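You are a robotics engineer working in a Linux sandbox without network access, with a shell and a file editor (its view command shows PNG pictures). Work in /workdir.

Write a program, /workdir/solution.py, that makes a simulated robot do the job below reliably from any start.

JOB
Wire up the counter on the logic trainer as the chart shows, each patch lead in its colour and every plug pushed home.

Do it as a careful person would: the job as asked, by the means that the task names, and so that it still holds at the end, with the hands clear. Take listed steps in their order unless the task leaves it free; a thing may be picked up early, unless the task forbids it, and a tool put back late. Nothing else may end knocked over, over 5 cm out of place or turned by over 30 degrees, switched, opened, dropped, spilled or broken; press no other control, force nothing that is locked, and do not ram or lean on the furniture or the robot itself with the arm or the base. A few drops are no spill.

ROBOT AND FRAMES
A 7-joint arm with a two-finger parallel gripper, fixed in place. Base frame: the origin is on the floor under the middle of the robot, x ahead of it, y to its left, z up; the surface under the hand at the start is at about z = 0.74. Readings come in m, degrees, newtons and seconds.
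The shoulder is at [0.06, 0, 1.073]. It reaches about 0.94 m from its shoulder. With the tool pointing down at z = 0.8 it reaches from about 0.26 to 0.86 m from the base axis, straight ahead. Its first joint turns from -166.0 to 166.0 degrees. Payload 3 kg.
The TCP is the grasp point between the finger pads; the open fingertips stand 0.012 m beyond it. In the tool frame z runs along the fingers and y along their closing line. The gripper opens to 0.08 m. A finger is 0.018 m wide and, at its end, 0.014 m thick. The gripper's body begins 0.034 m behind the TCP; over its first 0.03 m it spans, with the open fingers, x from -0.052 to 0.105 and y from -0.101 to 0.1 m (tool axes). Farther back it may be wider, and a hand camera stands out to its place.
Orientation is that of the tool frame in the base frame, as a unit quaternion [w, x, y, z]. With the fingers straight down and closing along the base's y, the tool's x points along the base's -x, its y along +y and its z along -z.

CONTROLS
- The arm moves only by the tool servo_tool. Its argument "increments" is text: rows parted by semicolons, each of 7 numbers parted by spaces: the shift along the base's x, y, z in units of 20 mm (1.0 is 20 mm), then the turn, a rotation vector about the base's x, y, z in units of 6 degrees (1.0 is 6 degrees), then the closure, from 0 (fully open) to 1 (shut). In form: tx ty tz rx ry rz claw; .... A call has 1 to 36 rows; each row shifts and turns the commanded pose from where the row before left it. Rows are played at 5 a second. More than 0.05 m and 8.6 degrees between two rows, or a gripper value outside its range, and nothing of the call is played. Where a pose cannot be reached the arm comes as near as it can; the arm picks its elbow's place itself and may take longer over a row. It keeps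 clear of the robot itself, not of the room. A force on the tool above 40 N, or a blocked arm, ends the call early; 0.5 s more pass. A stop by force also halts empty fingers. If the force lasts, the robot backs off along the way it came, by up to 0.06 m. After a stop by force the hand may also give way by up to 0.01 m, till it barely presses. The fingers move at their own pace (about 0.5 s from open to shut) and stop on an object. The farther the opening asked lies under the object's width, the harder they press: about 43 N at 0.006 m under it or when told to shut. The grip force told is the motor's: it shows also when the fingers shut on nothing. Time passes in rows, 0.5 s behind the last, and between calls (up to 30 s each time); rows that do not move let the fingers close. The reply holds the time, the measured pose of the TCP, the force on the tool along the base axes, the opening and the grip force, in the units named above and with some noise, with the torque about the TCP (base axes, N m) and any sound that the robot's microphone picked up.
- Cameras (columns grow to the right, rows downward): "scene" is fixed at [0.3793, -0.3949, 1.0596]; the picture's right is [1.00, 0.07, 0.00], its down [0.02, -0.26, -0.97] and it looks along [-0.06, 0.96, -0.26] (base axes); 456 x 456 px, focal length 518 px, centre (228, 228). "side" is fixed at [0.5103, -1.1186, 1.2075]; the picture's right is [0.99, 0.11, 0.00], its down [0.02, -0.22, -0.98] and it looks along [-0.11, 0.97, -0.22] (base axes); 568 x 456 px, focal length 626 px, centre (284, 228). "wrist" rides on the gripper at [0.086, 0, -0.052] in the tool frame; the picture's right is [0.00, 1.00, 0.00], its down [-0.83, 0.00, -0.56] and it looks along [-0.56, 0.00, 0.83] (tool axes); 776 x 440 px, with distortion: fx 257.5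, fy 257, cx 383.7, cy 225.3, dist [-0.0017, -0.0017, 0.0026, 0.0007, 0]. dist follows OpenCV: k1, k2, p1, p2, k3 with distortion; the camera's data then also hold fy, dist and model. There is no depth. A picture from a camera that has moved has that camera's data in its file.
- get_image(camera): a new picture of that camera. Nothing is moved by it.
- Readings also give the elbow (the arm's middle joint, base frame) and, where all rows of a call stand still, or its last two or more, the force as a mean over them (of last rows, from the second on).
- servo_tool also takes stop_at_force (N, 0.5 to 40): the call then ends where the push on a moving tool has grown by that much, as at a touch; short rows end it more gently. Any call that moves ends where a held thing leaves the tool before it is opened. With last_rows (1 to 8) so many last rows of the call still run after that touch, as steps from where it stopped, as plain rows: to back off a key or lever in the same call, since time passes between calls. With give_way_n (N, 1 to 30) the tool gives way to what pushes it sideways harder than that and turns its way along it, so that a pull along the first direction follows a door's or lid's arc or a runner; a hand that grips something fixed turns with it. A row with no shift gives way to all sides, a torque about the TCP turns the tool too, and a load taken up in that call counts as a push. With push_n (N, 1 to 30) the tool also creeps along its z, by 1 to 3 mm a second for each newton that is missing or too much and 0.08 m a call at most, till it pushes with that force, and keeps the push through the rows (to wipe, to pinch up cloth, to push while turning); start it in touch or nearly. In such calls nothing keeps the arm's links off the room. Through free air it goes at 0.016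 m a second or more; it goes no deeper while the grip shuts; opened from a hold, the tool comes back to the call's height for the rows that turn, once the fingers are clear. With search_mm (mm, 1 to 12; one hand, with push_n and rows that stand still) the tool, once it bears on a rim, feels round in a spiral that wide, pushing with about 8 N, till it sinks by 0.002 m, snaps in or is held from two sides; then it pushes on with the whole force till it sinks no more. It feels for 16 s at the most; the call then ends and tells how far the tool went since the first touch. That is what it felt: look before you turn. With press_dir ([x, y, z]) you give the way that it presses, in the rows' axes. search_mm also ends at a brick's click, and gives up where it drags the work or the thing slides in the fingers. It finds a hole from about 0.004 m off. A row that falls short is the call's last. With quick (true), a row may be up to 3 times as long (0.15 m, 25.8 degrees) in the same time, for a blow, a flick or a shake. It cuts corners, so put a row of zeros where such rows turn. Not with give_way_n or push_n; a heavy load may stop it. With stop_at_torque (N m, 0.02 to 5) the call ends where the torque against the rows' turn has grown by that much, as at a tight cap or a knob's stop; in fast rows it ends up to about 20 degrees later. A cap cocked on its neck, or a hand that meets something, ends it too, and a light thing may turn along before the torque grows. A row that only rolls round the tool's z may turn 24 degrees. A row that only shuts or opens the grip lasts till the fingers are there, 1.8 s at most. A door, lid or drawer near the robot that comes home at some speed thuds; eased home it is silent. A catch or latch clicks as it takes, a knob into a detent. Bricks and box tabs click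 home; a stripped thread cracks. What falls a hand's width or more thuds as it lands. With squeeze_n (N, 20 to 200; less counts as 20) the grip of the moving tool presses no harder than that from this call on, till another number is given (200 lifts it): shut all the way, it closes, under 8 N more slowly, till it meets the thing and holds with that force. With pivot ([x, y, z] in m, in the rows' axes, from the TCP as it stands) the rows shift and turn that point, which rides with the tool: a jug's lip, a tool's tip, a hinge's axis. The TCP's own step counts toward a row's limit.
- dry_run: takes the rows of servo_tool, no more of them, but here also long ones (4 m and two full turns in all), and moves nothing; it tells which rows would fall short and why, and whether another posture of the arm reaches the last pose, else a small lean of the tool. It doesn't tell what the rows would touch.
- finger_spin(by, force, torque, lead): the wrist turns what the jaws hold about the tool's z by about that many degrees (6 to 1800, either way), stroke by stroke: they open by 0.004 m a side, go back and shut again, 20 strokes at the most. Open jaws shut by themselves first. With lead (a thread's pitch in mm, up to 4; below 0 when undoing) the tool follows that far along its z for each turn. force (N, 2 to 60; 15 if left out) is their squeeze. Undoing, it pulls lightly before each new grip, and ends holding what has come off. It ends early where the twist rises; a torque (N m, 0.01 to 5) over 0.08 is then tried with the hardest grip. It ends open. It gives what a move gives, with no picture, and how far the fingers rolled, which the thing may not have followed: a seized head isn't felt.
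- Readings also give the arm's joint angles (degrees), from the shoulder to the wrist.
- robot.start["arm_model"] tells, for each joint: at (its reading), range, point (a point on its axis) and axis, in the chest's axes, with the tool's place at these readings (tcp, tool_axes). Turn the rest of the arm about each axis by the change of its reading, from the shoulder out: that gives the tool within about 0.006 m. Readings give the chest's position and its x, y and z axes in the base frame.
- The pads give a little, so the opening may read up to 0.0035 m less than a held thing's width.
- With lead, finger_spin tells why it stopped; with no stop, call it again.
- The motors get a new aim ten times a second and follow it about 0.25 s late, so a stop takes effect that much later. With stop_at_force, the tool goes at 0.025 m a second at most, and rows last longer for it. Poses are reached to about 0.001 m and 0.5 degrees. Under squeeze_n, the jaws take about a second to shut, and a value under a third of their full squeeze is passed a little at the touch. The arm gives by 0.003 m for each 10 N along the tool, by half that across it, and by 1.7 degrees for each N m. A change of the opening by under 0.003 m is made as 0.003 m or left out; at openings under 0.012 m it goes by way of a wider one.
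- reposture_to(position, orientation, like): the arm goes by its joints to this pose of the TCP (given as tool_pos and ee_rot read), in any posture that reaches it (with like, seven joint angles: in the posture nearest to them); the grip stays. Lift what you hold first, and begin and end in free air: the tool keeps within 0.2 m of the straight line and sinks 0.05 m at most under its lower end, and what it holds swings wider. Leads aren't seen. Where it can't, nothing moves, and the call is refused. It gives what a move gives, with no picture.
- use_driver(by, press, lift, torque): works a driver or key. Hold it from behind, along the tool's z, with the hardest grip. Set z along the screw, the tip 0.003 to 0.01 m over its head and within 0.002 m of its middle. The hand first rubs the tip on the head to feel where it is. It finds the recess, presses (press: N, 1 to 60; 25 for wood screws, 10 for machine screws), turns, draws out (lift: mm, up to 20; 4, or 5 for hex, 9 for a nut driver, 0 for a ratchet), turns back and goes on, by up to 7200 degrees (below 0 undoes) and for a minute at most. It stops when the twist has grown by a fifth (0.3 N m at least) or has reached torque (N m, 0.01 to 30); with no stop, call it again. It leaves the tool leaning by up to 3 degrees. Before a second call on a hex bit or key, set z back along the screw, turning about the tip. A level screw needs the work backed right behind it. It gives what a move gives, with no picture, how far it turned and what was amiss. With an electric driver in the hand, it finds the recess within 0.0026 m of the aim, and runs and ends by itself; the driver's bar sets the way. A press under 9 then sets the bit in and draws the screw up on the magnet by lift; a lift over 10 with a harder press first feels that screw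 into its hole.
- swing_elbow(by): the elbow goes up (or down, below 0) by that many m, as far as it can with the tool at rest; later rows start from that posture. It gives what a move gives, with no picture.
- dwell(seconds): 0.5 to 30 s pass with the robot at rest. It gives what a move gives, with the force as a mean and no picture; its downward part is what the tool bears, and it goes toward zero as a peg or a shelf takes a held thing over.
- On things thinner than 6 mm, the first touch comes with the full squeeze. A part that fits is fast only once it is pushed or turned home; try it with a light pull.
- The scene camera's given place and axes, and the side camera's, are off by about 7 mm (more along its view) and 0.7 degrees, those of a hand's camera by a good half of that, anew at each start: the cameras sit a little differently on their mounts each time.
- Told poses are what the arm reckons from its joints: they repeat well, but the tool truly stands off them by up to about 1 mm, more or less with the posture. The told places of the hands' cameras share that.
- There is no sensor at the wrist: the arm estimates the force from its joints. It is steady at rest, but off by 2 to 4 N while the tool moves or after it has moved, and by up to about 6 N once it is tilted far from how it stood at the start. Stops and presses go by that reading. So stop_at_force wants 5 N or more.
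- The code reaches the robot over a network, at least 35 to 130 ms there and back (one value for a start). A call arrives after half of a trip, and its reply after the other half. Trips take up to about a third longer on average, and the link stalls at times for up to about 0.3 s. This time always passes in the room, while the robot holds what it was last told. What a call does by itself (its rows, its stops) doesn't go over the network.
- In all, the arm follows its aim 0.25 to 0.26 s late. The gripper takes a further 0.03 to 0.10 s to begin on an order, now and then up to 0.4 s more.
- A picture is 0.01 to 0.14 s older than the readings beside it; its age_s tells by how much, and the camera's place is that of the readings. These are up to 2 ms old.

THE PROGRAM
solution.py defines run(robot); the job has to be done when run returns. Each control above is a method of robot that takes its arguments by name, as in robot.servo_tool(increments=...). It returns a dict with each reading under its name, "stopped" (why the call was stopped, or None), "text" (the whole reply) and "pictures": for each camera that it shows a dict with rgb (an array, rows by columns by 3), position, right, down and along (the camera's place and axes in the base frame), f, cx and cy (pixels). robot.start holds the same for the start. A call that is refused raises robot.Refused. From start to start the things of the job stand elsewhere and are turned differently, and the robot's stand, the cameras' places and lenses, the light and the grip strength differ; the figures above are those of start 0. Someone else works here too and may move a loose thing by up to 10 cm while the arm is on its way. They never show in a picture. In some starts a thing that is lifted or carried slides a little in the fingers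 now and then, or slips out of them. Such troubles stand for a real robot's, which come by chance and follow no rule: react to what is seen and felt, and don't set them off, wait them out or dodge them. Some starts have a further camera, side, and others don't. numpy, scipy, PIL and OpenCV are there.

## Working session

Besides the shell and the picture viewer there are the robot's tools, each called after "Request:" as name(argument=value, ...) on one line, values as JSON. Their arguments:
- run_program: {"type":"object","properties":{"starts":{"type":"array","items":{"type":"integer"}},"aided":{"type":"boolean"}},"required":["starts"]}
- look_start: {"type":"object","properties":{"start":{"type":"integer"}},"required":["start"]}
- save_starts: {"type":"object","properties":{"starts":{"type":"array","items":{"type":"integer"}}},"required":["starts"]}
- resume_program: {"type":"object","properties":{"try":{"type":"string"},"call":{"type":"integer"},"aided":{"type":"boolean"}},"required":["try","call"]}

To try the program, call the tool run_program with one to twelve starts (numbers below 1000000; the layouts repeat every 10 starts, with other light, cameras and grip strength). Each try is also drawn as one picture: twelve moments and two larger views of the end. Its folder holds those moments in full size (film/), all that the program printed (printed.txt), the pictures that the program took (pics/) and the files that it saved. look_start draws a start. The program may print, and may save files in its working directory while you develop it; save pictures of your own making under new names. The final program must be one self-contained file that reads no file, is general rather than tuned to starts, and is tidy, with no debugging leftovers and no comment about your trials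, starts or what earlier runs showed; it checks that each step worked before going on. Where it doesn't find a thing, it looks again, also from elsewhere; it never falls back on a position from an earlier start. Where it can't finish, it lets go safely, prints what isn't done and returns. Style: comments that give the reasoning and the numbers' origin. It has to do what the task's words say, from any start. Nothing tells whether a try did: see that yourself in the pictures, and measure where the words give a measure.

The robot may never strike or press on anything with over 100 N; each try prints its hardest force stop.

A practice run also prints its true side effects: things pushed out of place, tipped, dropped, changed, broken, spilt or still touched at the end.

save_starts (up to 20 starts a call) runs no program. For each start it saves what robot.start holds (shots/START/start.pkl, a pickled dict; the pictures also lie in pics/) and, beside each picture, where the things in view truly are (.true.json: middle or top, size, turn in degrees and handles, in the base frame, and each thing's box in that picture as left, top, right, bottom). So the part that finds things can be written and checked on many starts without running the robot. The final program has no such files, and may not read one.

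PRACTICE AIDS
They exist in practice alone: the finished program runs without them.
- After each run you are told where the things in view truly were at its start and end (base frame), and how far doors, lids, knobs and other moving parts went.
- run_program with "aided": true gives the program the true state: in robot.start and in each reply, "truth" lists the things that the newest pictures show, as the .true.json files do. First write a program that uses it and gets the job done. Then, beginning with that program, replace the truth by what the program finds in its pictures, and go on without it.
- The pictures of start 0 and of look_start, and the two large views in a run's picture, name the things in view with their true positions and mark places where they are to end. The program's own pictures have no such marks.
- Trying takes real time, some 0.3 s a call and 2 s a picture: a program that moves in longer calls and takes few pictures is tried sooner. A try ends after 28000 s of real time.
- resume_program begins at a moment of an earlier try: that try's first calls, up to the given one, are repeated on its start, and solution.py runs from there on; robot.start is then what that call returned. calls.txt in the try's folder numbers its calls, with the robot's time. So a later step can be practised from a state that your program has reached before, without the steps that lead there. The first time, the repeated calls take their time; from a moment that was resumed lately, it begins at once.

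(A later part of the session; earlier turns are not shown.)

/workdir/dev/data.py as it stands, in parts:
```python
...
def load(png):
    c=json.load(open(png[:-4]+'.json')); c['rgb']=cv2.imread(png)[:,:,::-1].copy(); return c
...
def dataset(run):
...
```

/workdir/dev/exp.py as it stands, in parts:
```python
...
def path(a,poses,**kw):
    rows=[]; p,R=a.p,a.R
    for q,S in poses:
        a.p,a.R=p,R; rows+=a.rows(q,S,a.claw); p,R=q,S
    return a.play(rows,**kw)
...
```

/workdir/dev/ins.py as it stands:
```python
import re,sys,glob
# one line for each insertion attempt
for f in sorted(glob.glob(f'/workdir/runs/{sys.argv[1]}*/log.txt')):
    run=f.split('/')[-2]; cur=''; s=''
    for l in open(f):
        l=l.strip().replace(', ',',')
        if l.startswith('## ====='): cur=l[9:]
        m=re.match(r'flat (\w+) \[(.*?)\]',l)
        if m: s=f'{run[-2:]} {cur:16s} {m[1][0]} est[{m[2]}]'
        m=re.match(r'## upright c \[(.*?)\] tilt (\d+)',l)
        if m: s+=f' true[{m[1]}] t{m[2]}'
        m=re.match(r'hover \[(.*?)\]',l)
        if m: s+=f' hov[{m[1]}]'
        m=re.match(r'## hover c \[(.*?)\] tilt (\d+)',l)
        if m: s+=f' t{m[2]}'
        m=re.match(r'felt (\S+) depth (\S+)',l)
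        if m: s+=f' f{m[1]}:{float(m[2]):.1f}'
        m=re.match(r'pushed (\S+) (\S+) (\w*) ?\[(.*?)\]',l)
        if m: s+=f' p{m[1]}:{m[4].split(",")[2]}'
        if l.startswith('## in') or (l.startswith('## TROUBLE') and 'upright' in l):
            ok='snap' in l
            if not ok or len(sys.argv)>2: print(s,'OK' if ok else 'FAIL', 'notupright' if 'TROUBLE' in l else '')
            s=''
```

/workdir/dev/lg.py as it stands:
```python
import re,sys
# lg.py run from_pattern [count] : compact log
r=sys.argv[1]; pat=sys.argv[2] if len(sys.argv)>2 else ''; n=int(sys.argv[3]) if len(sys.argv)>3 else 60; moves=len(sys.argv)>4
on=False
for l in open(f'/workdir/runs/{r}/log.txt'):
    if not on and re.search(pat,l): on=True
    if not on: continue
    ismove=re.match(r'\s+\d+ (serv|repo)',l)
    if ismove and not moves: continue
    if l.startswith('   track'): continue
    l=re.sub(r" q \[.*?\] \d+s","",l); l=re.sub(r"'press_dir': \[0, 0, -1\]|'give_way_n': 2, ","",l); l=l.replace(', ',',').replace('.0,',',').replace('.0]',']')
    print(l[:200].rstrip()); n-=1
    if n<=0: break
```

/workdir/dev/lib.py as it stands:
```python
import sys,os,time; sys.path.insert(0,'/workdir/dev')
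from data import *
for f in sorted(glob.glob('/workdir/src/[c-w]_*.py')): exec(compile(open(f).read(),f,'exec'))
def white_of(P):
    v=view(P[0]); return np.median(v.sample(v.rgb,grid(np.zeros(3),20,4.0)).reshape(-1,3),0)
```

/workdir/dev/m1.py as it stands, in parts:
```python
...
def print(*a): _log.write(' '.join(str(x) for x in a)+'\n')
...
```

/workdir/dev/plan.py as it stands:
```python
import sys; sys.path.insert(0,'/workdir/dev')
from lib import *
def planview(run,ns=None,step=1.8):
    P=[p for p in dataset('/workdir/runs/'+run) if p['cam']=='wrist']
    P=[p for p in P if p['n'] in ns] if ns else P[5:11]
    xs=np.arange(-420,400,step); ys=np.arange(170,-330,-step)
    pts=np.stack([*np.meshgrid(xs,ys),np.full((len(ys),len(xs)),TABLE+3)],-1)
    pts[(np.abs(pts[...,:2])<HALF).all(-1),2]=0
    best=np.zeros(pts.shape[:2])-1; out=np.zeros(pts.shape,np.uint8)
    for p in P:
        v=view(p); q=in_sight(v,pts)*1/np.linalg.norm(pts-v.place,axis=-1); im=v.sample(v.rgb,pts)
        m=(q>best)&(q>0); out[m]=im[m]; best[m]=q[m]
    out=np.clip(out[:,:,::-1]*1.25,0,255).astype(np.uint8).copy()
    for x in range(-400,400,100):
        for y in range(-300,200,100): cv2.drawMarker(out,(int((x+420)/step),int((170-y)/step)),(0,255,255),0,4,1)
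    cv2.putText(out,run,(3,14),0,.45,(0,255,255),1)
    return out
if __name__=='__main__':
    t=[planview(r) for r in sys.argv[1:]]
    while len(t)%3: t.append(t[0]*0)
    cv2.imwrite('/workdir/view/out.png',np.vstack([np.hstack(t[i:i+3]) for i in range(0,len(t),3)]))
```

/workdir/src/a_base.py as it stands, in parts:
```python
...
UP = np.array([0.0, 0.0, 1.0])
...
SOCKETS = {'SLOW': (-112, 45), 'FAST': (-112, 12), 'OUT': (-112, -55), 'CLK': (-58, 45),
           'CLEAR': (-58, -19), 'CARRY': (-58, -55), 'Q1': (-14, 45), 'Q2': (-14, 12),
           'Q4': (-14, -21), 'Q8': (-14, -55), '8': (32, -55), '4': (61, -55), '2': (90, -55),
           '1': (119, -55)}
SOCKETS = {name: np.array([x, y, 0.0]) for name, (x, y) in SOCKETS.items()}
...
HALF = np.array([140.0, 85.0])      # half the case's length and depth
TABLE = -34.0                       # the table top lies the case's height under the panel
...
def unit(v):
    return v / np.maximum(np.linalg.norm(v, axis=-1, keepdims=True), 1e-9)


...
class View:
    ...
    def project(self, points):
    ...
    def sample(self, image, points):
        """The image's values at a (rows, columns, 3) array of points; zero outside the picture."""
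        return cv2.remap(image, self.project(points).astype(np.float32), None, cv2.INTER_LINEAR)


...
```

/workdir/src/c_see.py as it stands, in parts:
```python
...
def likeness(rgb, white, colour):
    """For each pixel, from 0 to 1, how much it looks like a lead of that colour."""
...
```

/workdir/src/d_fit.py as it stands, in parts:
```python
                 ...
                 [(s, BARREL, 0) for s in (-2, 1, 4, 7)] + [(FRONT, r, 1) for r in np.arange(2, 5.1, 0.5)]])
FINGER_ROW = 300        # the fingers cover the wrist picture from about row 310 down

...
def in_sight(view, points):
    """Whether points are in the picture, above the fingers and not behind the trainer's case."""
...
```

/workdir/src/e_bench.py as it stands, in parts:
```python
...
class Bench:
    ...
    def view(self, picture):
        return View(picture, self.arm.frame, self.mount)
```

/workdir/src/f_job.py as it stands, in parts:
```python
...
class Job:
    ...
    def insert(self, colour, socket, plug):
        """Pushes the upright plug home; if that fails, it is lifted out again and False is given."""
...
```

```bash
cd /workdir; python3 dev/ins.py 017 all | grep OK | wc -l; python3 dev/ins.py 017 all | grep OK | grep -E ' t[2-9] f| t1[0-9] f|p30|f3' | sed -E 's/hov\[[^]]*\]//' | cut -c1-150; grep -h "stopped" runs/017*/log.txt | grep -v "as much as was asked" | sed -E 's/ q \[[^]]*\]//' | cut -c1-200
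```

```text
92
30 red 1 0          T est[-3.5,0.1,22.0] true[-2.9,0.2,20.2] t0  t0 f0:1.2 f3:4.3 p24:7.3 p30:7.7 p30:8.6 p30:15.0 OK 
30 white CLK 0      T est[-1.6,0.1,20.3] true[-1.6,0.4,20.9] t6  t6 f0:-0.7 f3:4.5 p24:12.9 OK 
31 blue 8 0         T est[-2.2,-0.6,22.2] true[-37.8,-144.7,101.1] t72  f0:3.9 p24:10.5 p30:15.2 OK 
31 white CLK 2      T est[-0.2,-0.8,20.5] true[-1.6,-0.8,21.2] t0  t0 f0:5.5 p24:7.6 p30:13.0 OK 
31 black OUT 0      T est[-4.1,-0.6,21.7] true[-3.5,-1.7,20.9] t1  t3 f0:0.8 f3:1.1 f-3:5.5 p24:8.7 p30:15.2 OK 
31 black CLEAR 0    T est[-0.8,-0.8,21.5] true[-0.1,-1.6,21.1] t0  t0 f0:4.6 p24:10.5 p30:13.4 p30:15.3 OK 
32 green 4 1        T est[-3.4,-0.3,21.1] true[-1.7,-1.9,18.9] t1  t0 f0:5.5 p24:10.2 p30:17.8 OK 
32 green Q4 0       T est[-3.9,-0.3,21.7] true[-2.5,-1.6,19.7] t1  t1 f0:4.2 p24:11.0 p30:15.0 OK 
32 yellow 2 0       T est[-4.3,-0.6,21.8] true[-3.1,-0.8,20.2] t0  t0 f0:1.9 f3:0.6 f-3:5.0 p24:14.9 OK 
32 white CLK 1      T est[1.1,-0.6,20.0] true[-0.5,-1.7,19.8] t1  t1 f0:-1.2 f3:6.2 p24:13.1 OK 
33 green 4 0        T est[-2.3,0.6,21.1] true[-2.5,0.6,20.7] t1  t0 f0:6.2 p24:10.3 p30:14.7 OK 
33 green Q4 0       T est[-4.1,0.9,20.0] true[-4.3,1.0,20.1] t1  t1 f0:3.7 p24:10.3 p30:17.6 OK 
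33 blue 8 0         T est[-2.9,0.6,21.2] true[-135.8,10.5,215.0] t1  f0:6.6 p24:13.1 p30:15.5 OK 
34 red 1 0          T est[-4.0,-0.0,21.5] true[-2.7,0.3,20.3] t1  t0 f0:5.7 p24:11.9 p30:17.6 OK 
34 white CLK 0      T est[-0.7,-0.3,21.5] true[0.3,-1.1,20.8] t1  t3 f0:5.0 p24:10.3 p30:15.0 OK 
34 black CLEAR 0    T est[-2.4,-0.0,22.0] true[-0.6,-0.1,20.8] t1  t0 f0:5.3 p24:13.3 p30:13.7 OK 
35 green 4 0        T est[-4.0,-0.2,23.6] true[-2.1,0.2,21.0] t0  t0 f0:5.1 p24:11.3 p30:15.7 OK 
35 blue 8 0         T est[-2.2,0.1,21.5]  f0:5.7 p24:11.1 p30:17.7 OK 
35 blue Q8 0        T est[-2.7,-0.2,21.4]  f0:2.3 f3:2.5 f-3:6.1 p24:17.2 OK 
35 red 1 0          T est[-2.5,-0.2,20.9] true[-1.0,0.3,18.6] t1  t0 f0:1.5 f3:1.3 f-3:6.8 p24:16.2 OK 
35 white CLK 2      T est[0.5,0.1,18.2] true[0.9,-0.8,17.3] t6  t6 f0:-0.0 f3:3.7 p24:14.7 OK 
35 white SLOW 1     T est[-2.5,-0.2,22.5] true[-2.4,-0.5,20.8] t0  t0 f0:4.0 p24:9.7 p30:15.0 OK 
36 green Q4 0       T est[-4.3,0.3,22.7] true[-5.2,-1.2,23.0] t0  t1 f0:5.4 p24:8.7 p30:11.8 p30:15.7 OK 
36 yellow 2 0       T est[-2.1,-0.2,22.4] true[-2.9,-1.3,21.9] t1  t0 f0:3.7 p24:10.3 p30:15.2 OK 
36 red Q1 0         T est[-1.3,-0.2,20.4] true[-0.7,-1.1,20.9] t0  t0 f0:5.2 p24:8.1 p30:13.6 OK 
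36 white CLK 0      T est[0.2,-0.5,20.0] true[-2.0,0.9,20.9] t0  t0 f0:4.4 p24:8.1 p30:12.8 OK 
36 white SLOW 0     T est[-0.7,-0.5,18.6] true[-3.2,0.9,20.0] t0  t0 f0:-1.2 f3:5.8 p24:12.4 OK 
37 green 4 1        T est[-3.7,-0.6,22.0] true[-1.8,-1.3,21.0] t1  t0 f0:4.1 p24:10.8 p30:15.1 OK 
37 yellow Q2 2      T est[-3.4,-0.5,22.2] true[-2.2,-1.3,21.2] t0  t2 f0:5.3 p24:14.9 OK 
37 white CLK 2      T est[-1.0,-0.6,21.1] true[-2.6,-1.6,22.5] t6  t6 f0:-1.7 f3:5.1 p24:12.6 OK 
37 white SLOW 0     T est[-0.0,-0.6,21.7] true[-0.4,-0.6,20.8] t5  t4 f0:4.3 p24:9.4 p30:10.2 p30:15.4 OK 
38 green Q4 1       T est[-5.7,0.4,25.3] true[-5.8,-0.3,25.5] t1  t1 f0:3.7 p24:9.8 p30:15.5 OK 
38 red Q1 0         T est[-0.9,0.6,20.2] true[-0.6,0.4,20.4] t0  t0 f0:4.1 p24:8.5 p30:13.2 OK 
39 blue 8 0         T est[-3.3,0.3,19.9]  f0:4.5 p24:10.3 p30:17.6 OK 
39 black CLEAR 0    T est[0.6,-0.0,17.3] true[2.7,-0.3,15.2] t1  t1 f0:4.9 p24:11.6 p30:16.1 OK 
  415 serv 809.0 [120.8, -53.2, 31.5] 45 0 F [-0.9, 1.2, 4.8] w 10.5 2291s {'push_n': 30, 'give_way_n': 3, 'press_dir': [0, 0, -1]} {'stopped': 'stopped in row 5: the force on the tool passed its limi
  592 serv 1017.1 [-58.3, 44.5, 32.0] -65 1 F [1.3, -4.7, 3.8] w 10.8 2954s {'push_n': 30, 'give_way_n': 3, 'press_dir': [0, 0, -1]} {'stopped': 'stopped in row 6: the force on the tool passed its lim
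  743 serv 1237.0 [-109.6, -55.9, 31.0] -20 0 F [1.1, -1.9, 1.5] w 10.8 3689s {'push_n': 30, 'give_way_n': 3, 'press_dir': [0, 0, -1]} {'stopped': 'stopped in row 4: the force on the tool passed its l
  400 repo 813.8 [-355.2, -68.9, 122.4] -81 1 F [7.4, -3.2, 3.5] w 29.7 1776s  {'stopped': 'the force on the tool passed its limit at 42 N (the readings are from after the stop); the commanded pose is
  735 serv 1404.3 [-221.8, -71.3, -10.6] -113 1 F [0.5, -2.5, 3.6] w 0.0 3386s {'squeeze_n': 20} {'stopped': 'stopped in row 1: the force on the tool passed its limit at 40 N (the readings are from af
  509 serv 913.2 [-99.2, -135.5, 8.3] -65 0 F [-1.0, -0.6, 0.4] w 10.7 2559s {'stop_at_force': 6} {'stopped': 'stopped in row 5: the force on the tool passed its limit at 40 N (the readings are from a
  601 serv 1074.2 [-58.1, -19.4, 32.8] -60 1 F [0.4, -4.1, 2.7] w 10.7 2996s {'push_n': 30, 'give_way_n': 3, 'press_dir': [0, 0, -1]} {'stopped': 'stopped in row 7: the force on the tool passed its li
  57 serv 121.9 [63.1, -52.2, 32.4] 45 0 F [0.7, -0.3, 2.7] w 10.6 360s {'push_n': 30, 'give_way_n': 3, 'press_dir': [0, 0, -1]} {'stopped': 'stopped in row 5: the force on the tool passed its limit a
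  610 serv 1026.8 [-110.7, 42.8, 32.0] -65 1 F [0.1, -1.7, 0.4] w 10.6 3244s {'push_n': 30, 'give_way_n': 3, 'press_dir': [0, 0, -1]} {'stopped': 'stopped in row 6: the force on the tool passed its li
  397 serv 734.7 [-14.8, 43.5, 31.3] -115 0 F [0.9, -3.0, 0.2] w 10.7 2072s {'push_n': 30, 'give_way_n': 3, 'press_dir': [0, 0, -1]} {'stopped': 'stopped in row 6: the force on the tool passed its lim
  437 serv 802.7 [-58.5, 44.3, 31.7] -65 1 F [-0.2, -1.2, 0.8] w 10.7 2272s {'push_n': 30, 'give_way_n': 3, 'press_dir': [0, 0, -1]} {'stopped': 'stopped in row 3: the force on the tool passed its lim
  68 serv 134.0 [62.7, -51.8, 31.4] 45 0 F [-0.3, -0.9, 3.3] w 10.6 371s {'push_n': 30, 'give_way_n': 3, 'press_dir': [0, 0, -1]} {'stopped': 'stopped in row 3: the force on the tool passed its limit 
  185 serv 310.1 [126.7, -98.8, 33.9] 90 14 F [-2.1, -0.5, 0.3] w 0.0 805s  {'stopped': 'stopped in row 13: the held thing left the tool; the commanded pose is now the measured one', 'stopped in row 1
```

```bash
cd /workdir; python3 dev/plan.py 017_start3{0,1,2,3,4,5,6,7,8,9}
```

```text
(no output)
```

View /workdir/view/out.png

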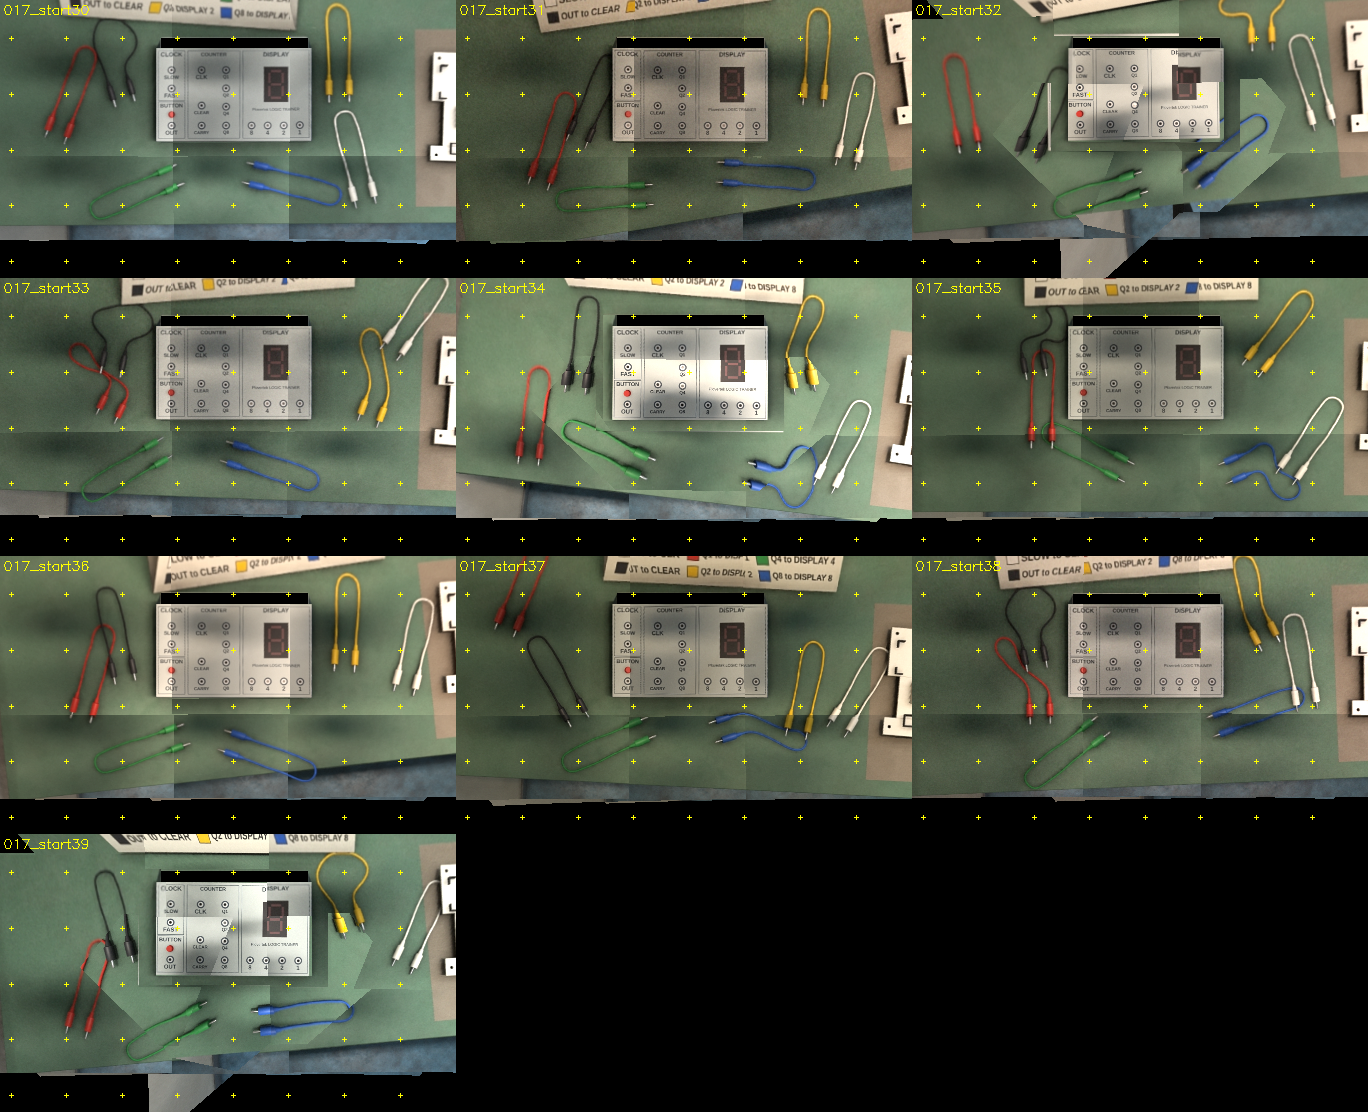

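```bash
cd /workdir; python3 dev/lg.py 017_start33 '===== red Q1 0' 45 m | cut -c1-175 | tail -22; echo; python3 dev/lg.py 017_start38 '===== red Q1 0' 80  | cut -c1-175 | grep -E 'pushed|## in|## up|felt' | head -8; echo;  python3 dev/lg.py 017_start34 '===== black OUT 0' 80  | cut -c1-175 | grep -E 'pushed|## in|## up |felt|slid|lost'; grep -c "slid" runs/017*/log.txt; grep -c "lost" runs/017*/log.txt
```

```text
  279 serv 472.9 [146.6,-11.7,15.5] 180 0 F [2.3,0.8,0.6] w 10.5 {'stop_at_force': 9} {'stopped': "stopped in row 13: the force on the tool changed by as much as was asked; th
  280 serv 474.7 [166.1,-11.9,75.2] 180 0 F [-0.1,1.1,-0.4] w 10.5
## lost 0.49
   flat True [1.3,0.6,19.9] 8.65
## upright c [-0.3,-0.3,20.9] tilt 1 | [([119,-56,10],0,90),([166,-12,54],-170,89)]
  282 serv 477.6 [166.7,-11.7,115.1] -115 0 F [0.9,0.2,-1.3] w 10.5
  283 serv 481.4 [-12.5,46,55.8] -115 0 F [-0.1,-3.3,0.4] w 10.5
   hover [0,0,0.5] 5.99
## hover c [0.7,-0.2,21.4] tilt 1 | [([119,-56,10],0,90),([-12,46,34],-105,89)]
  285 serv 482.7 [-13,45.6,49.1] -115 0 F [0.9,-2.6,-0.5] w 10.5
  286 serv 484.9 [-12.9,45.7,38.3] -115 0 F [0.1,-2.3,3.3] w 10.5 {'stop_at_force': 7}
   felt 0 depth 6.06 hand [0.2,-0.1,6.1]
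  287 serv 486.9 [-13,45.6,31.5] -115 0 F [-0.2,-5.9,22.5] w 10.6 {'push_n': 24,'give_way_n': 3,} {'heard': 'snap'}
   pushed 24 0 snap [0.4,-0.1,12.9] F [5.4,-2.2,-22.5]
## in snap c [1.1,-0.2,20.8] tilt 2 | [([119,-56,10],0,90),([-13,45,10],-104,88)]
   end [-0.1,-0,13.4]
  289 serv 488.0 [-12.9,45.5,31.4] -115 0 F [-3.6,2.3,5.5] w 10.6
  290 serv 489.4 [-12.8,45.2,31.4] -115 0 F [-1.3,-0.9,0.9] w 17.5
  291 serv 490.8 [-11.7,42.4,51.9] -115 1 F [-0.4,-2,-13.4] w 17.4
  292 serv 492.2 [-12.2,43.9,117.8] -115 0 F [3,-1.3,-1.1] w 17.6  {'heard': 'pop'}
## up c [16,-51.9,112.8] tilt 90 | [([119,-56,10],0,90),([29,7,5],-171,0)]
## ===== white CLK 0

## upright c [-1.1,-0,20.9] tilt 1 | [([119,-56,11],0,90),([166,-13,54],-148,89)]
   felt 0 depth 3.43 hand [0.2,0.8,3.4]
   felt 3 depth -1.17 hand [2.7,-0.3,-1.2]
   felt -3 depth -1.17 hand [-2.9,-0.4,-1.2]
## in  c [-0.1,0.5,21.2] tilt 2 | [([119,-56,11],55,89),([-12,47,30],-83,88)]
## up c [-0.5,-0.3,20.3] tilt 2 | [([118,-55,11],54,88),([-12,46,120],-83,88)]
## upright c [-0.6,0.4,20.4] tilt 0 | [([118,-55,11],0,90),([165,-12,55],0,90)]
   felt 0 depth 4.13 hand [0.3,0.5,4.1]

   felt 0 depth 6.15 hand [-0.2,-0.6,6.2]
   pushed 24 0 snap [-0.2,-0.4,14.5] F [1.9,2.3,-23.2]
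## in snap c [-2.9,-0,21.1] tilt 1 | [([-112,-55,11],-8,89),([-272,-181,-29],-155,0)]
## up c [-6,-0.4,106.5] tilt 0 | [([-112,-55,14],0,90),([-272,-181,-29],-155,0)]
   felt 0 depth 5.35 hand [-0.3,-0.4,5.4]
   pushed 24 0  [-2.1,-0.3,13.3] F [2.3,1.8,-22.4]
   pushed 30 0 snap [-2,0.3,13.7] F [3.7,1.7,-2.7]
## in snap c [-1,-0.8,20.7] tilt 2 | [([-112,-54,14],0,90),([-58,-18,12],-2,88)]
## up c [1,1.1,110.2] tilt 1 | [([-112,-54,14],0,90),([-58,-19,12],-2,89)]
runs/017_start30/log.txt:2
runs/017_start31/log.txt:0
runs/017_start32/log.txt:2
runs/017_start33/log.txt:0
runs/017_start34/log.txt:0
runs/017_start35/log.txt:0
runs/017_start36/log.txt:0
runs/017_start37/log.txt:0
runs/017_start38/log.txt:0
runs/017_start39/log.txt:0
runs/017_start30/log.txt:1
runs/017_start31/log.txt:1
runs/017_start32/log.txt:1
runs/017_start33/log.txt:2
runs/017_start34/log.txt:0
runs/017_start35/log.txt:0
runs/017_start36/log.txt:3
runs/017_start37/log.txt:0
runs/017_start38/log.txt:1
runs/017_start39/log.txt:1
```

```bash
cd /workdir; python3 dev/lg.py 017_start34 '===== black OUT 0' 200 m | cut -c1-140 | grep -A7 '## in snap' | head -9; python3 - <<'E'
import pickle
for r,c in (('017_start33','red'),('017_start34','black')):
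    print([(p['n'],p['tag'][1]) for p in pickle.load(open(f'runs/{r}/pics.pkl','rb')) if p['tag'][0]==c and p['tag'][1] in('in','up','hover')])
E
```

```text
## in snap c [-2.9,-0,21.1] tilt 1 | [([-112,-55,11],-8,89),([-272,-181,-29],-155,0)]
   end [-0.7,-0,14.2]
  568 serv 1015.5 [-108.4,-55.9,33.4] -20 0 F [-4.2,2.4,6.4] w 10.7
  569 serv 1017.5 [-108.3,-56,33.2] -20 0 F [-2,0.1,-0.3] w 17.8
  570 serv 1018.9 [-106.8,-57.4,60.7] -20 0 F [-0.4,0.6,-0.7] w 17.8
  571 serv 1020.3 [-106.9,-57.4,120.8] -20 0 F [-0.8,-0.2,-0.4] w 17.8
## up c [-6,-0.4,106.5] tilt 0 | [([-112,-55,14],0,90),([-272,-181,-29],-155,0)]
## ===== black CLEAR 0
--
[(249, 'hover'), (253, 'in'), (258, 'up'), (284, 'hover'), (288, 'in'), (293, 'up')]
[(563, 'hover'), (567, 'in'), (572, 'up'), (597, 'hover'), (602, 'in'), (607, 'up')]
```

```bash
cd /workdir; python3 - <<'E'
import sys; sys.path.insert(0,'dev')
from lib import *
t=[]
for run,n in (('017_start33',284),('017_start33',288),('017_start34',567),('017_start34',597)):
    p=[p for p in dataset('/workdir/runs/'+run) if p['n']==n][0]; t.append(view(p).rgb[:,:,::-1])
s=[]
for run,n in (('017_start33',293),('017_start34',572),('017_start34',607)):
    p=[p for p in dataset('/workdir/runs/'+run) if p['n']==n][0]; im=view(p).rgb[:,:,::-1]
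    c=view(p).project(np.array([[0,0,40.]]))[0].astype(int); s.append(cv2.resize(im[c[1]-80:c[1]+60,c[0]-86:c[0]+86],(517,420),interpolation=cv2.INTER_CUBIC))
s=np.hstack(s); s=cv2.copyMakeBorder(s,0,0,0,1552-s.shape[1],0)
cv2.imwrite('view/out.png',np.vstack([np.hstack(t[:2]),np.hstack(t[2:]),s]))
E
```

```text
(no output)
```

View /workdir/view/out.png

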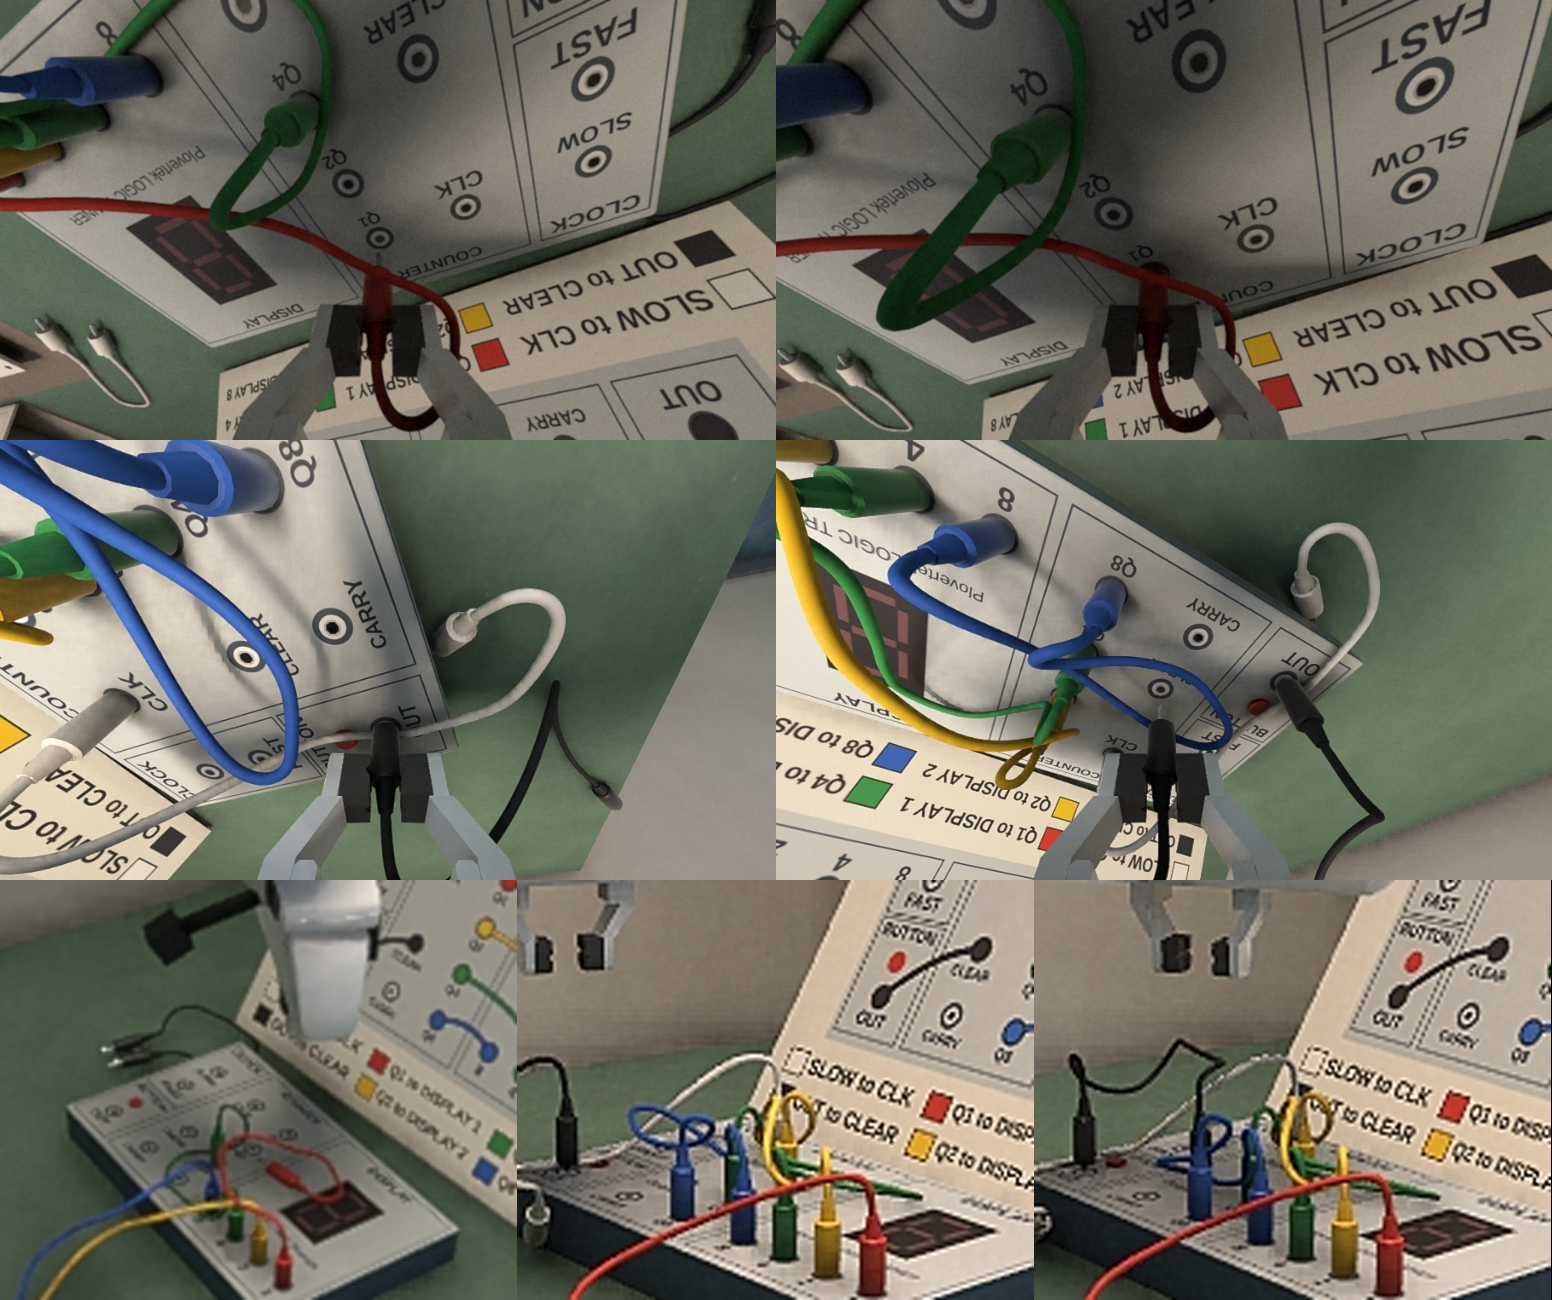

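```bash
cd /workdir; grep -h '## frame' runs/017*/log.txt | cut -c1-150; grep -h slid runs/017*/log.txt; python3 - <<'E'
import sys; sys.path.insert(0,'dev')
from lib import *
t=[]
for s in range(30,40):
    P=[p for p in dataset(f'/workdir/runs/017_start{s}') if p['cam']=='wrist' and p['place'][2]>150][:40]
    step=3.0; xs=np.arange(-720,560,step); ys=np.arange(330,-360,-step)
    pts=np.stack([*np.meshgrid(xs,ys),np.full((len(ys),len(xs)),TABLE)],-1)
    best=np.zeros(pts.shape[:2])-1; out=np.zeros(pts.shape,np.uint8)
    for p in P[:8]:
        v=view(p); pix=v.project(pts); q=((pix>3)&(pix<[772,330])).all(-1)/np.linalg.norm(pts-v.place,axis=-1); im=v.sample(v.rgb,pts)
        m=(q>best)&(q>0); out[m]=im[m]; best[m]=q[m]
    out=np.clip(out[:,:,::-1]*1.25,0,255).astype(np.uint8).copy()
    for x in range(-700,600,100):
        for y in range(-300,400,100): cv2.drawMarker(out,(int((x+720)/step),int((330-y)/step)),(0,255,255) if x or y else (0,0,255),0,4,1)
    cv2.putText(out,str(s),(3,14),0,.45,(0,255,255),1); t.append(out)
while len(t)%4: t.append(t[0]*0)
cv2.imwrite('view/out.png',np.vstack([np.hstack(t[i:i+4]) for i in range(0,len(t),4)]))
E
```

```text
## frame [358.7, 468.3, 773.8] -45.46 mount [-5.1, 57.6, -47.5, 3.4, -2.4, -3.0] chart [-6.2, 128.5]
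## frame [347.5, 608.7, 774.6] -54.44 mount [29.5, -2.8, -45.3, 7.2, -0.6, 3.1] chart [10.9, 118.1]
## frame [371.0, 493.4, 773.8] -50.18 mount [24.1, 10.8, 54.5, 1.2, -5.5, 10.1] chart [15.9, 164.0]
## frame [310.2, 578.7, 774.8] -42.73 mount [27.6, 28.2, 62.4, 1.3, 0.6, 2.7] chart [6.4, 141.7]
## frame [578.8, 301.6, 774.7] -83.1 mount [-0.0, -17.1, 19.5, 0.6, 1.8, -1.2] chart [0.0, 105.0]
## frame [243.5, 608.1, 773.3] -45.03 mount [37.4, 20.4, -9.3, 3.0, -3.2, 1.9] chart [0.0, 129.0]
## frame [412.6, 547.9, 774.1] -51.23 mount [8.6, -24.8, -10.4, -0.3, -0.1, 0.1] chart [8.9, 128.8]
## frame [330.8, 512.9, 774.0] -42.04 mount [-1.9, -27.6, -50.2, 0.7, -4.1, 6.8] chart [-4.4, 124.1]
## frame [287.4, 555.8, 774.3] -47.37 mount [21.3, 8.3, -25.8, 0.7, -4.2, -2.4] chart [7.1, 137.4]
## frame [375.2, 513.5, 773.5] -50.03 mount [13.9, -16.0, 59.8, -0.0, -1.5, 1.6] chart [0.0, 141.0]
## trainer slid [14.8, -20.8, 0.0] 0.79 0.78
## trainer slid [10.5, -13.5, 0.0] 1.5 0.75
## trainer slid [1.4, -0.4, 0.0] 0.73 0.63
## trainer slid [-0.7, 0.6, 0.0] -0.69 0.78
```

View /workdir/view/out.png

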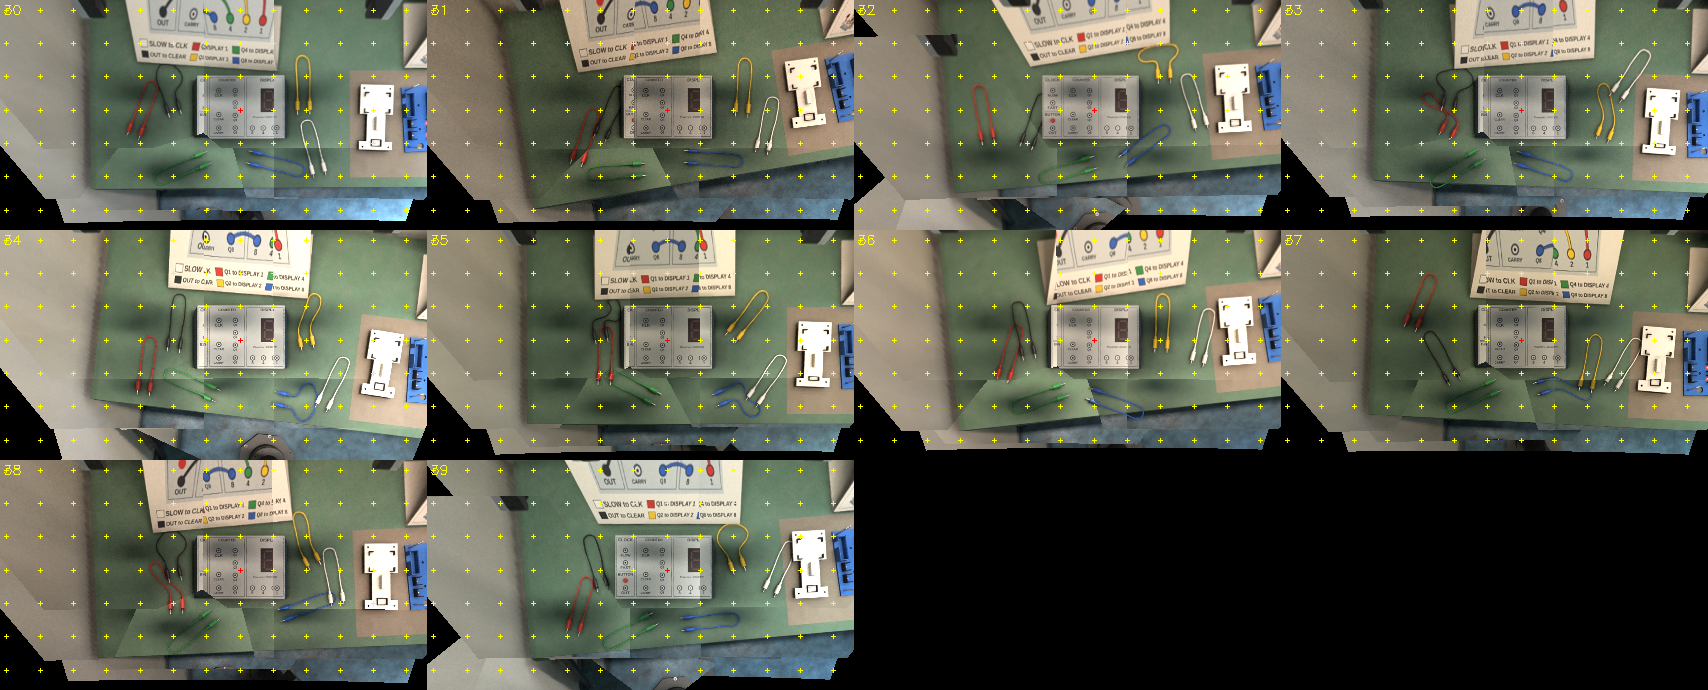

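```bash
cd /workdir; for a in "32 black OUT" "37 black OUT" "33 black OUT" "35 black OUT" "35 red 1" "37 blue 8" "38 blue 8"; do set -- $a; echo "-- $a"; python3 dev/lg.py 017_start$1 "===== $2 $3 0" 8 | grep -E 'plugs|## grasp|## table|TROUBLE' | head -5 | cut -c1-170; done; python3 dev/lg.py 017_start32 "===== black OUT 0" 16 m | tail -9 | cut -c1-150
```

```text
-- 32 black OUT
   plugs black [(0.85,[-223,-85,-28],-112,0),(0.84,[-199,-91,-28],-119,1),(0.31,[-213,-108,24],-118,17)]
   plugs black [(0.93,[-199,-91,-27],-119,1),(0.92,[-223,-84,-27],-113,-1),(0.5,[-225,-87,-16],-100,46),(0.49,[-204,-94,-14],-94,54)]
## grasp [-193.5,-80.8,-20.3] 1.65 -119.0 0.0 24 -12
## table c [27.3,2.2,83.8] tilt 90 | [([-224,-84,-28],-113,0),([-200,-91,-28],-119,0)]
## TROUBLE black OUT the barrel is not between the fingers
-- 37 black OUT
   plugs black [(0.93,[-226,-117,-28],-62,-4),(0.9,[-204,-106,-28],-67,-4),(0.35,[-212,-124,15],-63,6),(0.34,[-213,-126,5],-73,50)]
   plugs black [(0.91,[-226,-116,-28],-61,3),(0.91,[-204,-106,-29],-66,2),(0.49,[-206,-115,-12],-27,61)]
## grasp [-231.5,-106.2,-20.5] 1.76 -61.0 0.0 24 -12
## table c [26.7,1.1,83.6] tilt 90 | [([-226,-117,-28],-62,0),([-205,-107,-28],-66,0)]
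## TROUBLE black OUT the barrel is not between the fingers
-- 33 black OUT
   plugs black [(0.87,[-223,22,-29],-92,-2),(0.83,[-199,17,-29],-102,-2),(0.44,[-179,129,-5],103,50),(0.34,[-209,2,17],-103,34)]
   plugs black [(0.89,[-200,16,-27],-102,0),(0.85,[-223,21,-27],-92,0),(0.52,[-205,11,-13],-68,56),(0.43,[-226,15,-13],-60,57)]
## grasp [-223.1,32,-19.9] 1.66 -92.0 0.0 24 -12
## table c [27.3,0.1,84] tilt 90 | [([-223,20,-29],-93,0),([-199,15,-29],-101,0)]
## TROUBLE black OUT the barrel is not between the fingers
-- 35 black OUT
   plugs black [(0.93,[-266,-74,-27],-90,-4),(0.89,[-238,-74,-27],-97,-3),(0.42,[-190,127,-6],55,41)]
   plugs black [(0.94,[-266,-73,-28],-90,1),(0.93,[-238,-73,-28],-96,2),(0.52,[-244,-79,-12],-50,62)]
## grasp [-266.1,-61.3,-20.5] 1.28 -90.0 0.0 24 -12
## table c [25.5,0.7,82.4] tilt 90 | [([-266,-73,-27],-90,0),([-238,-73,-27],-96,0)]
-- 35 red 1
   plugs red [(0.97,[-206,-113,-28],-92,0),(0.97,[-174,-113,-28],-95,-1),(0.51,[-194,-132,27],-93,4),(0.43,[-198,21,-26],79,-14)]
   plugs red [(0.98,[-206,-112,-28],-91,2),(0.98,[-175,-114,-27],-94,4)]
## grasp [-205.5,-100.9,-20.5] 1.69 -91.0 0.0 24 -12
## table c [25.4,0.1,82.5] tilt 90 | [([-206,-112,-27],-91,0),([-175,-113,-27],-95,0)]
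-- 37 blue 8
   plugs blue [(0.98,[68,-158,-27],-166,9),(0.97,[57,-124,-27],-168,8),(0.79,[68,-161,-19],-178,37),(0.67,[75,-160,-15],39,45)]
## TROUBLE blue 8 the plug lies too near to something
   plugs blue [(0.97,[57,-124,-28],-166,6),(0.95,[68,-157,-28],-165,6),(0.72,[56,-131,-14],154,53),(0.65,[63,-126,-20],36,32)]
## TROUBLE blue 8 the plug lies too near to something
   plugs blue [(0.97,[57,-124,-28],-167,8),(0.97,[68,-158,-27],-164,6),(0.81,[68,-160,-20],-176,34),(0.75,[56,-131,-15],158,51)]
-- 38 blue 8
   plugs blue [(0.98,[144,-147,-28],-163,8),(0.98,[132,-114,-28],-165,8),(0.71,[132,-120,-15],166,49),(0.67,[150,-148,-20],32,33)]
   plugs blue [(1.01,[132,-113,-29],-162,3),(1.01,[145,-147,-29],-160,1),(0.55,[129,-119,-14],164,52)]
## grasp [155.5,-142.7,-20.5] 2.25 -160.0 0.0 24 -12
## table not seen
   plugs black [(0.93,[-199,-91,-27],-119,1),(0.92,[-223,-84,-27],-113,-1),(0.5,[-225,-87,-16],-100,46),(0.49,[-204,-94,-14],-94,54)]
## grasp [-193.5,-80.8,-20.3] 1.65 -119.0 0.0 24 -12
## table c [27.3,2.2,83.8] tilt 90 | [([-224,-84,-28],-113,0),([-200,-91,-28],-119,0)]
  719 serv 1383.8 [-194.9,-80.7,-10.7] -119 1 F [1.5,-0.6,6.3] w 23.7
  720 serv 1384.8 [-196.6,-79.9,-11.2] -119 1 F [0.2,-6.5,24] w 23.5
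  721 serv 1386.6 [-195.9,-78.7,-10.8] -119 0 F [-2,-2.1,21.2] w 0.0 {'squeeze_n': 20}
## TROUBLE black OUT the barrel is not between the fingers
  722 serv 1388.1 [-196.3,-78.8,-10.8] -119 1 F [-0.4,-1.1,2.1] w 29.9
  723 serv 1390.5 [-192.5,-81.1,138] -119 1 F [0.8,-0,-1.6] w 29.9
```

```bash
cd /workdir; cat dev/data.py | head -50; cat >> src/d_fit.py <<'E'


def trace_cord(views, likes, start, direction, length):
    """Follows a cord from a plug's tail for as long as it is seen: points that are STEP apart.
    Of all ways on, the 150 that best keep to the colour in every picture are kept at each step."""
    window = np.ones((13, 13), np.uint8)        # wider than a cord, so that broad patches drop out
    lines = [cv2.GaussianBlur(like - 0.7 * cv2.morphologyEx(like, cv2.MORPH_OPEN, window), (0, 0), 1.0) for like in likes]
    random = np.random.default_rng(0)
    paths = (start + random.normal(0, 1.2, (150, 3)))[:, None]
    ways, totals = np.tile(direction, (150, 1)), np.zeros(150)
    best = (0.0, paths[0])
    for _ in range(int(length / STEP)):
        onward = unit(ways[:, None] + random.normal(0, 0.3, (len(ways), 24, 3)))
        points = paths[:, -1:] + STEP * onward
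        ground = np.where((np.abs(points[..., :2]) < HALF).all(-1), 0, TABLE) + 1.5
        seen = np.array([in_sight(view, points) for view in views])
        colour = np.array([view.sample(line, points) for view, line in zip(views, lines)])
        fit = (seen * np.sqrt(np.clip(colour, 0, 1))).sum(0) / np.maximum(seen.sum(0), 2)
        gains = fit ** 2 - 0.3 - 0.6 * (1 - (onward * ways[:, None]).sum(-1)) - 0.3 * np.maximum(ground - points[..., 2], 0)
        scores = (totals[:, None] + gains).ravel()
        order = np.argsort(-scores)
        _, firsts = np.unique(np.round(points.reshape(-1, 3)[order] / 1.5), axis=0, return_index=True)
        keep = order[np.sort(firsts)[:150]]
        paths = np.concatenate([paths[keep // 24], points.reshape(-1, 1, 3)[keep]], 1)
        ways, totals = onward.reshape(-1, 3)[keep], scores[keep]
        if totals[0] > best[0]:
            best = (totals[0], paths[0])
    return best[1]
E
sed -i 's/^FINGER_ROW = 300 /CORD, STEP = 265.0, 5.0     # the cord between its plugs, and the steps in which it is traced\nFINGER_ROW = 300 /' src/d_fit.py
cat > dev/t17.py <<'E'
import sys; sys.path.insert(0,'/workdir/dev')
from lib import *
tiles=[]
for s,col,sock in ((30,'blue','8'),(31,'yellow','2'),(32,'red','1'),(30,'black','OUT'),(33,'white','CLK'),(32,'yellow','2')):
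    P=[p for p in dataset(f'/workdir/runs/017_start{s}') if p['cam']=='wrist']; W=white_of(P)
    Q=[p for p in P if p['tag']==(col,'find')]
    last=max(p['n'] for p in P if p['tag']==(col,'in') and p['n']<Q[-1]['n'])
    Q=[p for p in Q if p['n']>last]
    Q=Q[2:8] if len(Q)>=8 and Q[2]['place'][2]>200 else Q[:2]
    V=[view(p) for p in Q]; L=[likeness(v.rgb,W,col) for v in V]
    t=time.time(); path=trace_cord(V,L,SOCKETS[sock]+35*UP,UP,265); print(s,col,len(V),len(path)*5,np.round(path[::7]).astype(int).tolist(),round(time.time()-t,1))
    v=V[1] if col!='black' and col!='white' else V[0]; im=v.rgb[:,:,::-1].copy()
    for q in v.project(path): cv2.circle(im,(int(q[0]),int(q[1])),1,(255,0,255),-1)
    c=v.project(path).mean(0).astype(int); x0=np.clip(c[0]-150,0,476); y0=np.clip(c[1]-120,0,200)
    tiles.append(cv2.resize(im[y0:y0+240,x0:x0+300],None,fx=1.6,fy=1.6,interpolation=cv2.INTER_CUBIC))
cv2.imwrite('/workdir/view/out.png',np.vstack([np.hstack(tiles[:3]),np.hstack(tiles[3:])]))
E
python3 dev/t17.py
```

```text
import sys,glob,json,pickle,re; sys.path.insert(0,'/workdir/src')
from a_base import *
def load(png):
    c=json.load(open(png[:-4]+'.json')); c['rgb']=cv2.imread(png)[:,:,::-1].copy(); return c
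def calib(run):
    L=[l for l in open(run+'/log.txt') if l.startswith('## frame')][0]
    v=[float(x) for x in re.findall(r'-?\d+\.?\d*',L)]
    return Frame(v[:3],v[3]),np.array(v[4:10])/10
def dataset(run):
    fr,m=calib(run); P=pickle.load(open(run+'/pics.pkl','rb'))
    fs=[f for f in sorted(glob.glob(run+'/pics/*.png')) if not f.split('/')[-1].startswith('000')]
    assert len(fs)==len(P),(len(fs),len(P))
    for p,f in zip(P,fs): p['file']=f; p['mount']=m; p['fr']=fr if p['n']<11 else Frame(*p['frame'])
    for p in P:
        if p['cam']=='wrist':
            v=View(json.load(open(p['file'][:-4]+'.json'))|{'rgb':None},p['fr']); a=np.radians(34.22)
            M=np.array([[0,1,0],[-np.cos(a),0,-np.sin(a)],[-np.sin(a),0,np.cos(a)]])
            p['axes']=v.axes.T@M; p['place']=v.place-p['axes']@[86.2,0,-51.6]
    return P
def view(p,V=View): return V(load(p['file']),p['fr'],p['mount'] if p['cam']=='wrist' else np.zeros(6))
def truths(p,col=None):
    out=[]
    for t in p['truth']:
        if col is None or t['name'].startswith(col):
            y,ti=np.radians(t['yaw']),np.radians(t.get('tilt',0))
            out.append((t['name'].split()[0],p['fr'].from_base(np.array(t['centre'])*1000),np.array([np.sin(y)*np.sin(ti),-np.cos(y)*np.sin(ti),-np.cos(ti)])@p['fr'].axes))
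    return out
30 blue 6 250 [[33, -55, 33], [21, -73, 50], [12, -104, 40], [-1, -136, 31], [-6, -168, 21], [10, -195, 9], [31, -215, -9], [48, -235, -33]] 0.4
31 yellow 6 225 [[90, -56, 31], [84, -74, 50], [75, -106, 37], [65, -138, 27], [65, -170, 17], [83, -193, 2], [103, -206, -24]] 0.3
32 red 6 220 [[120, -55, 31], [110, -70, 55], [101, -102, 44], [103, -134, 32], [106, -167, 22], [94, -190, 0], [78, -204, -28]] 0.3
30 black 6 210 [[-112, -55, 33], [-131, -50, 45], [-147, -47, 15], [-140, -28, -5], [-140, 7, -3], [-140, 42, -4]] 0.4
33 white 2 5 [[-58, 45, 36]] 0.2
32 yellow 6 270 [[89, -55, 34], [94, -76, 45], [114, -98, 26], [113, -130, 16], [105, -159, -1], [104, -187, -22], [93, -214, -32], [67, -214, -12]] 0.4
```

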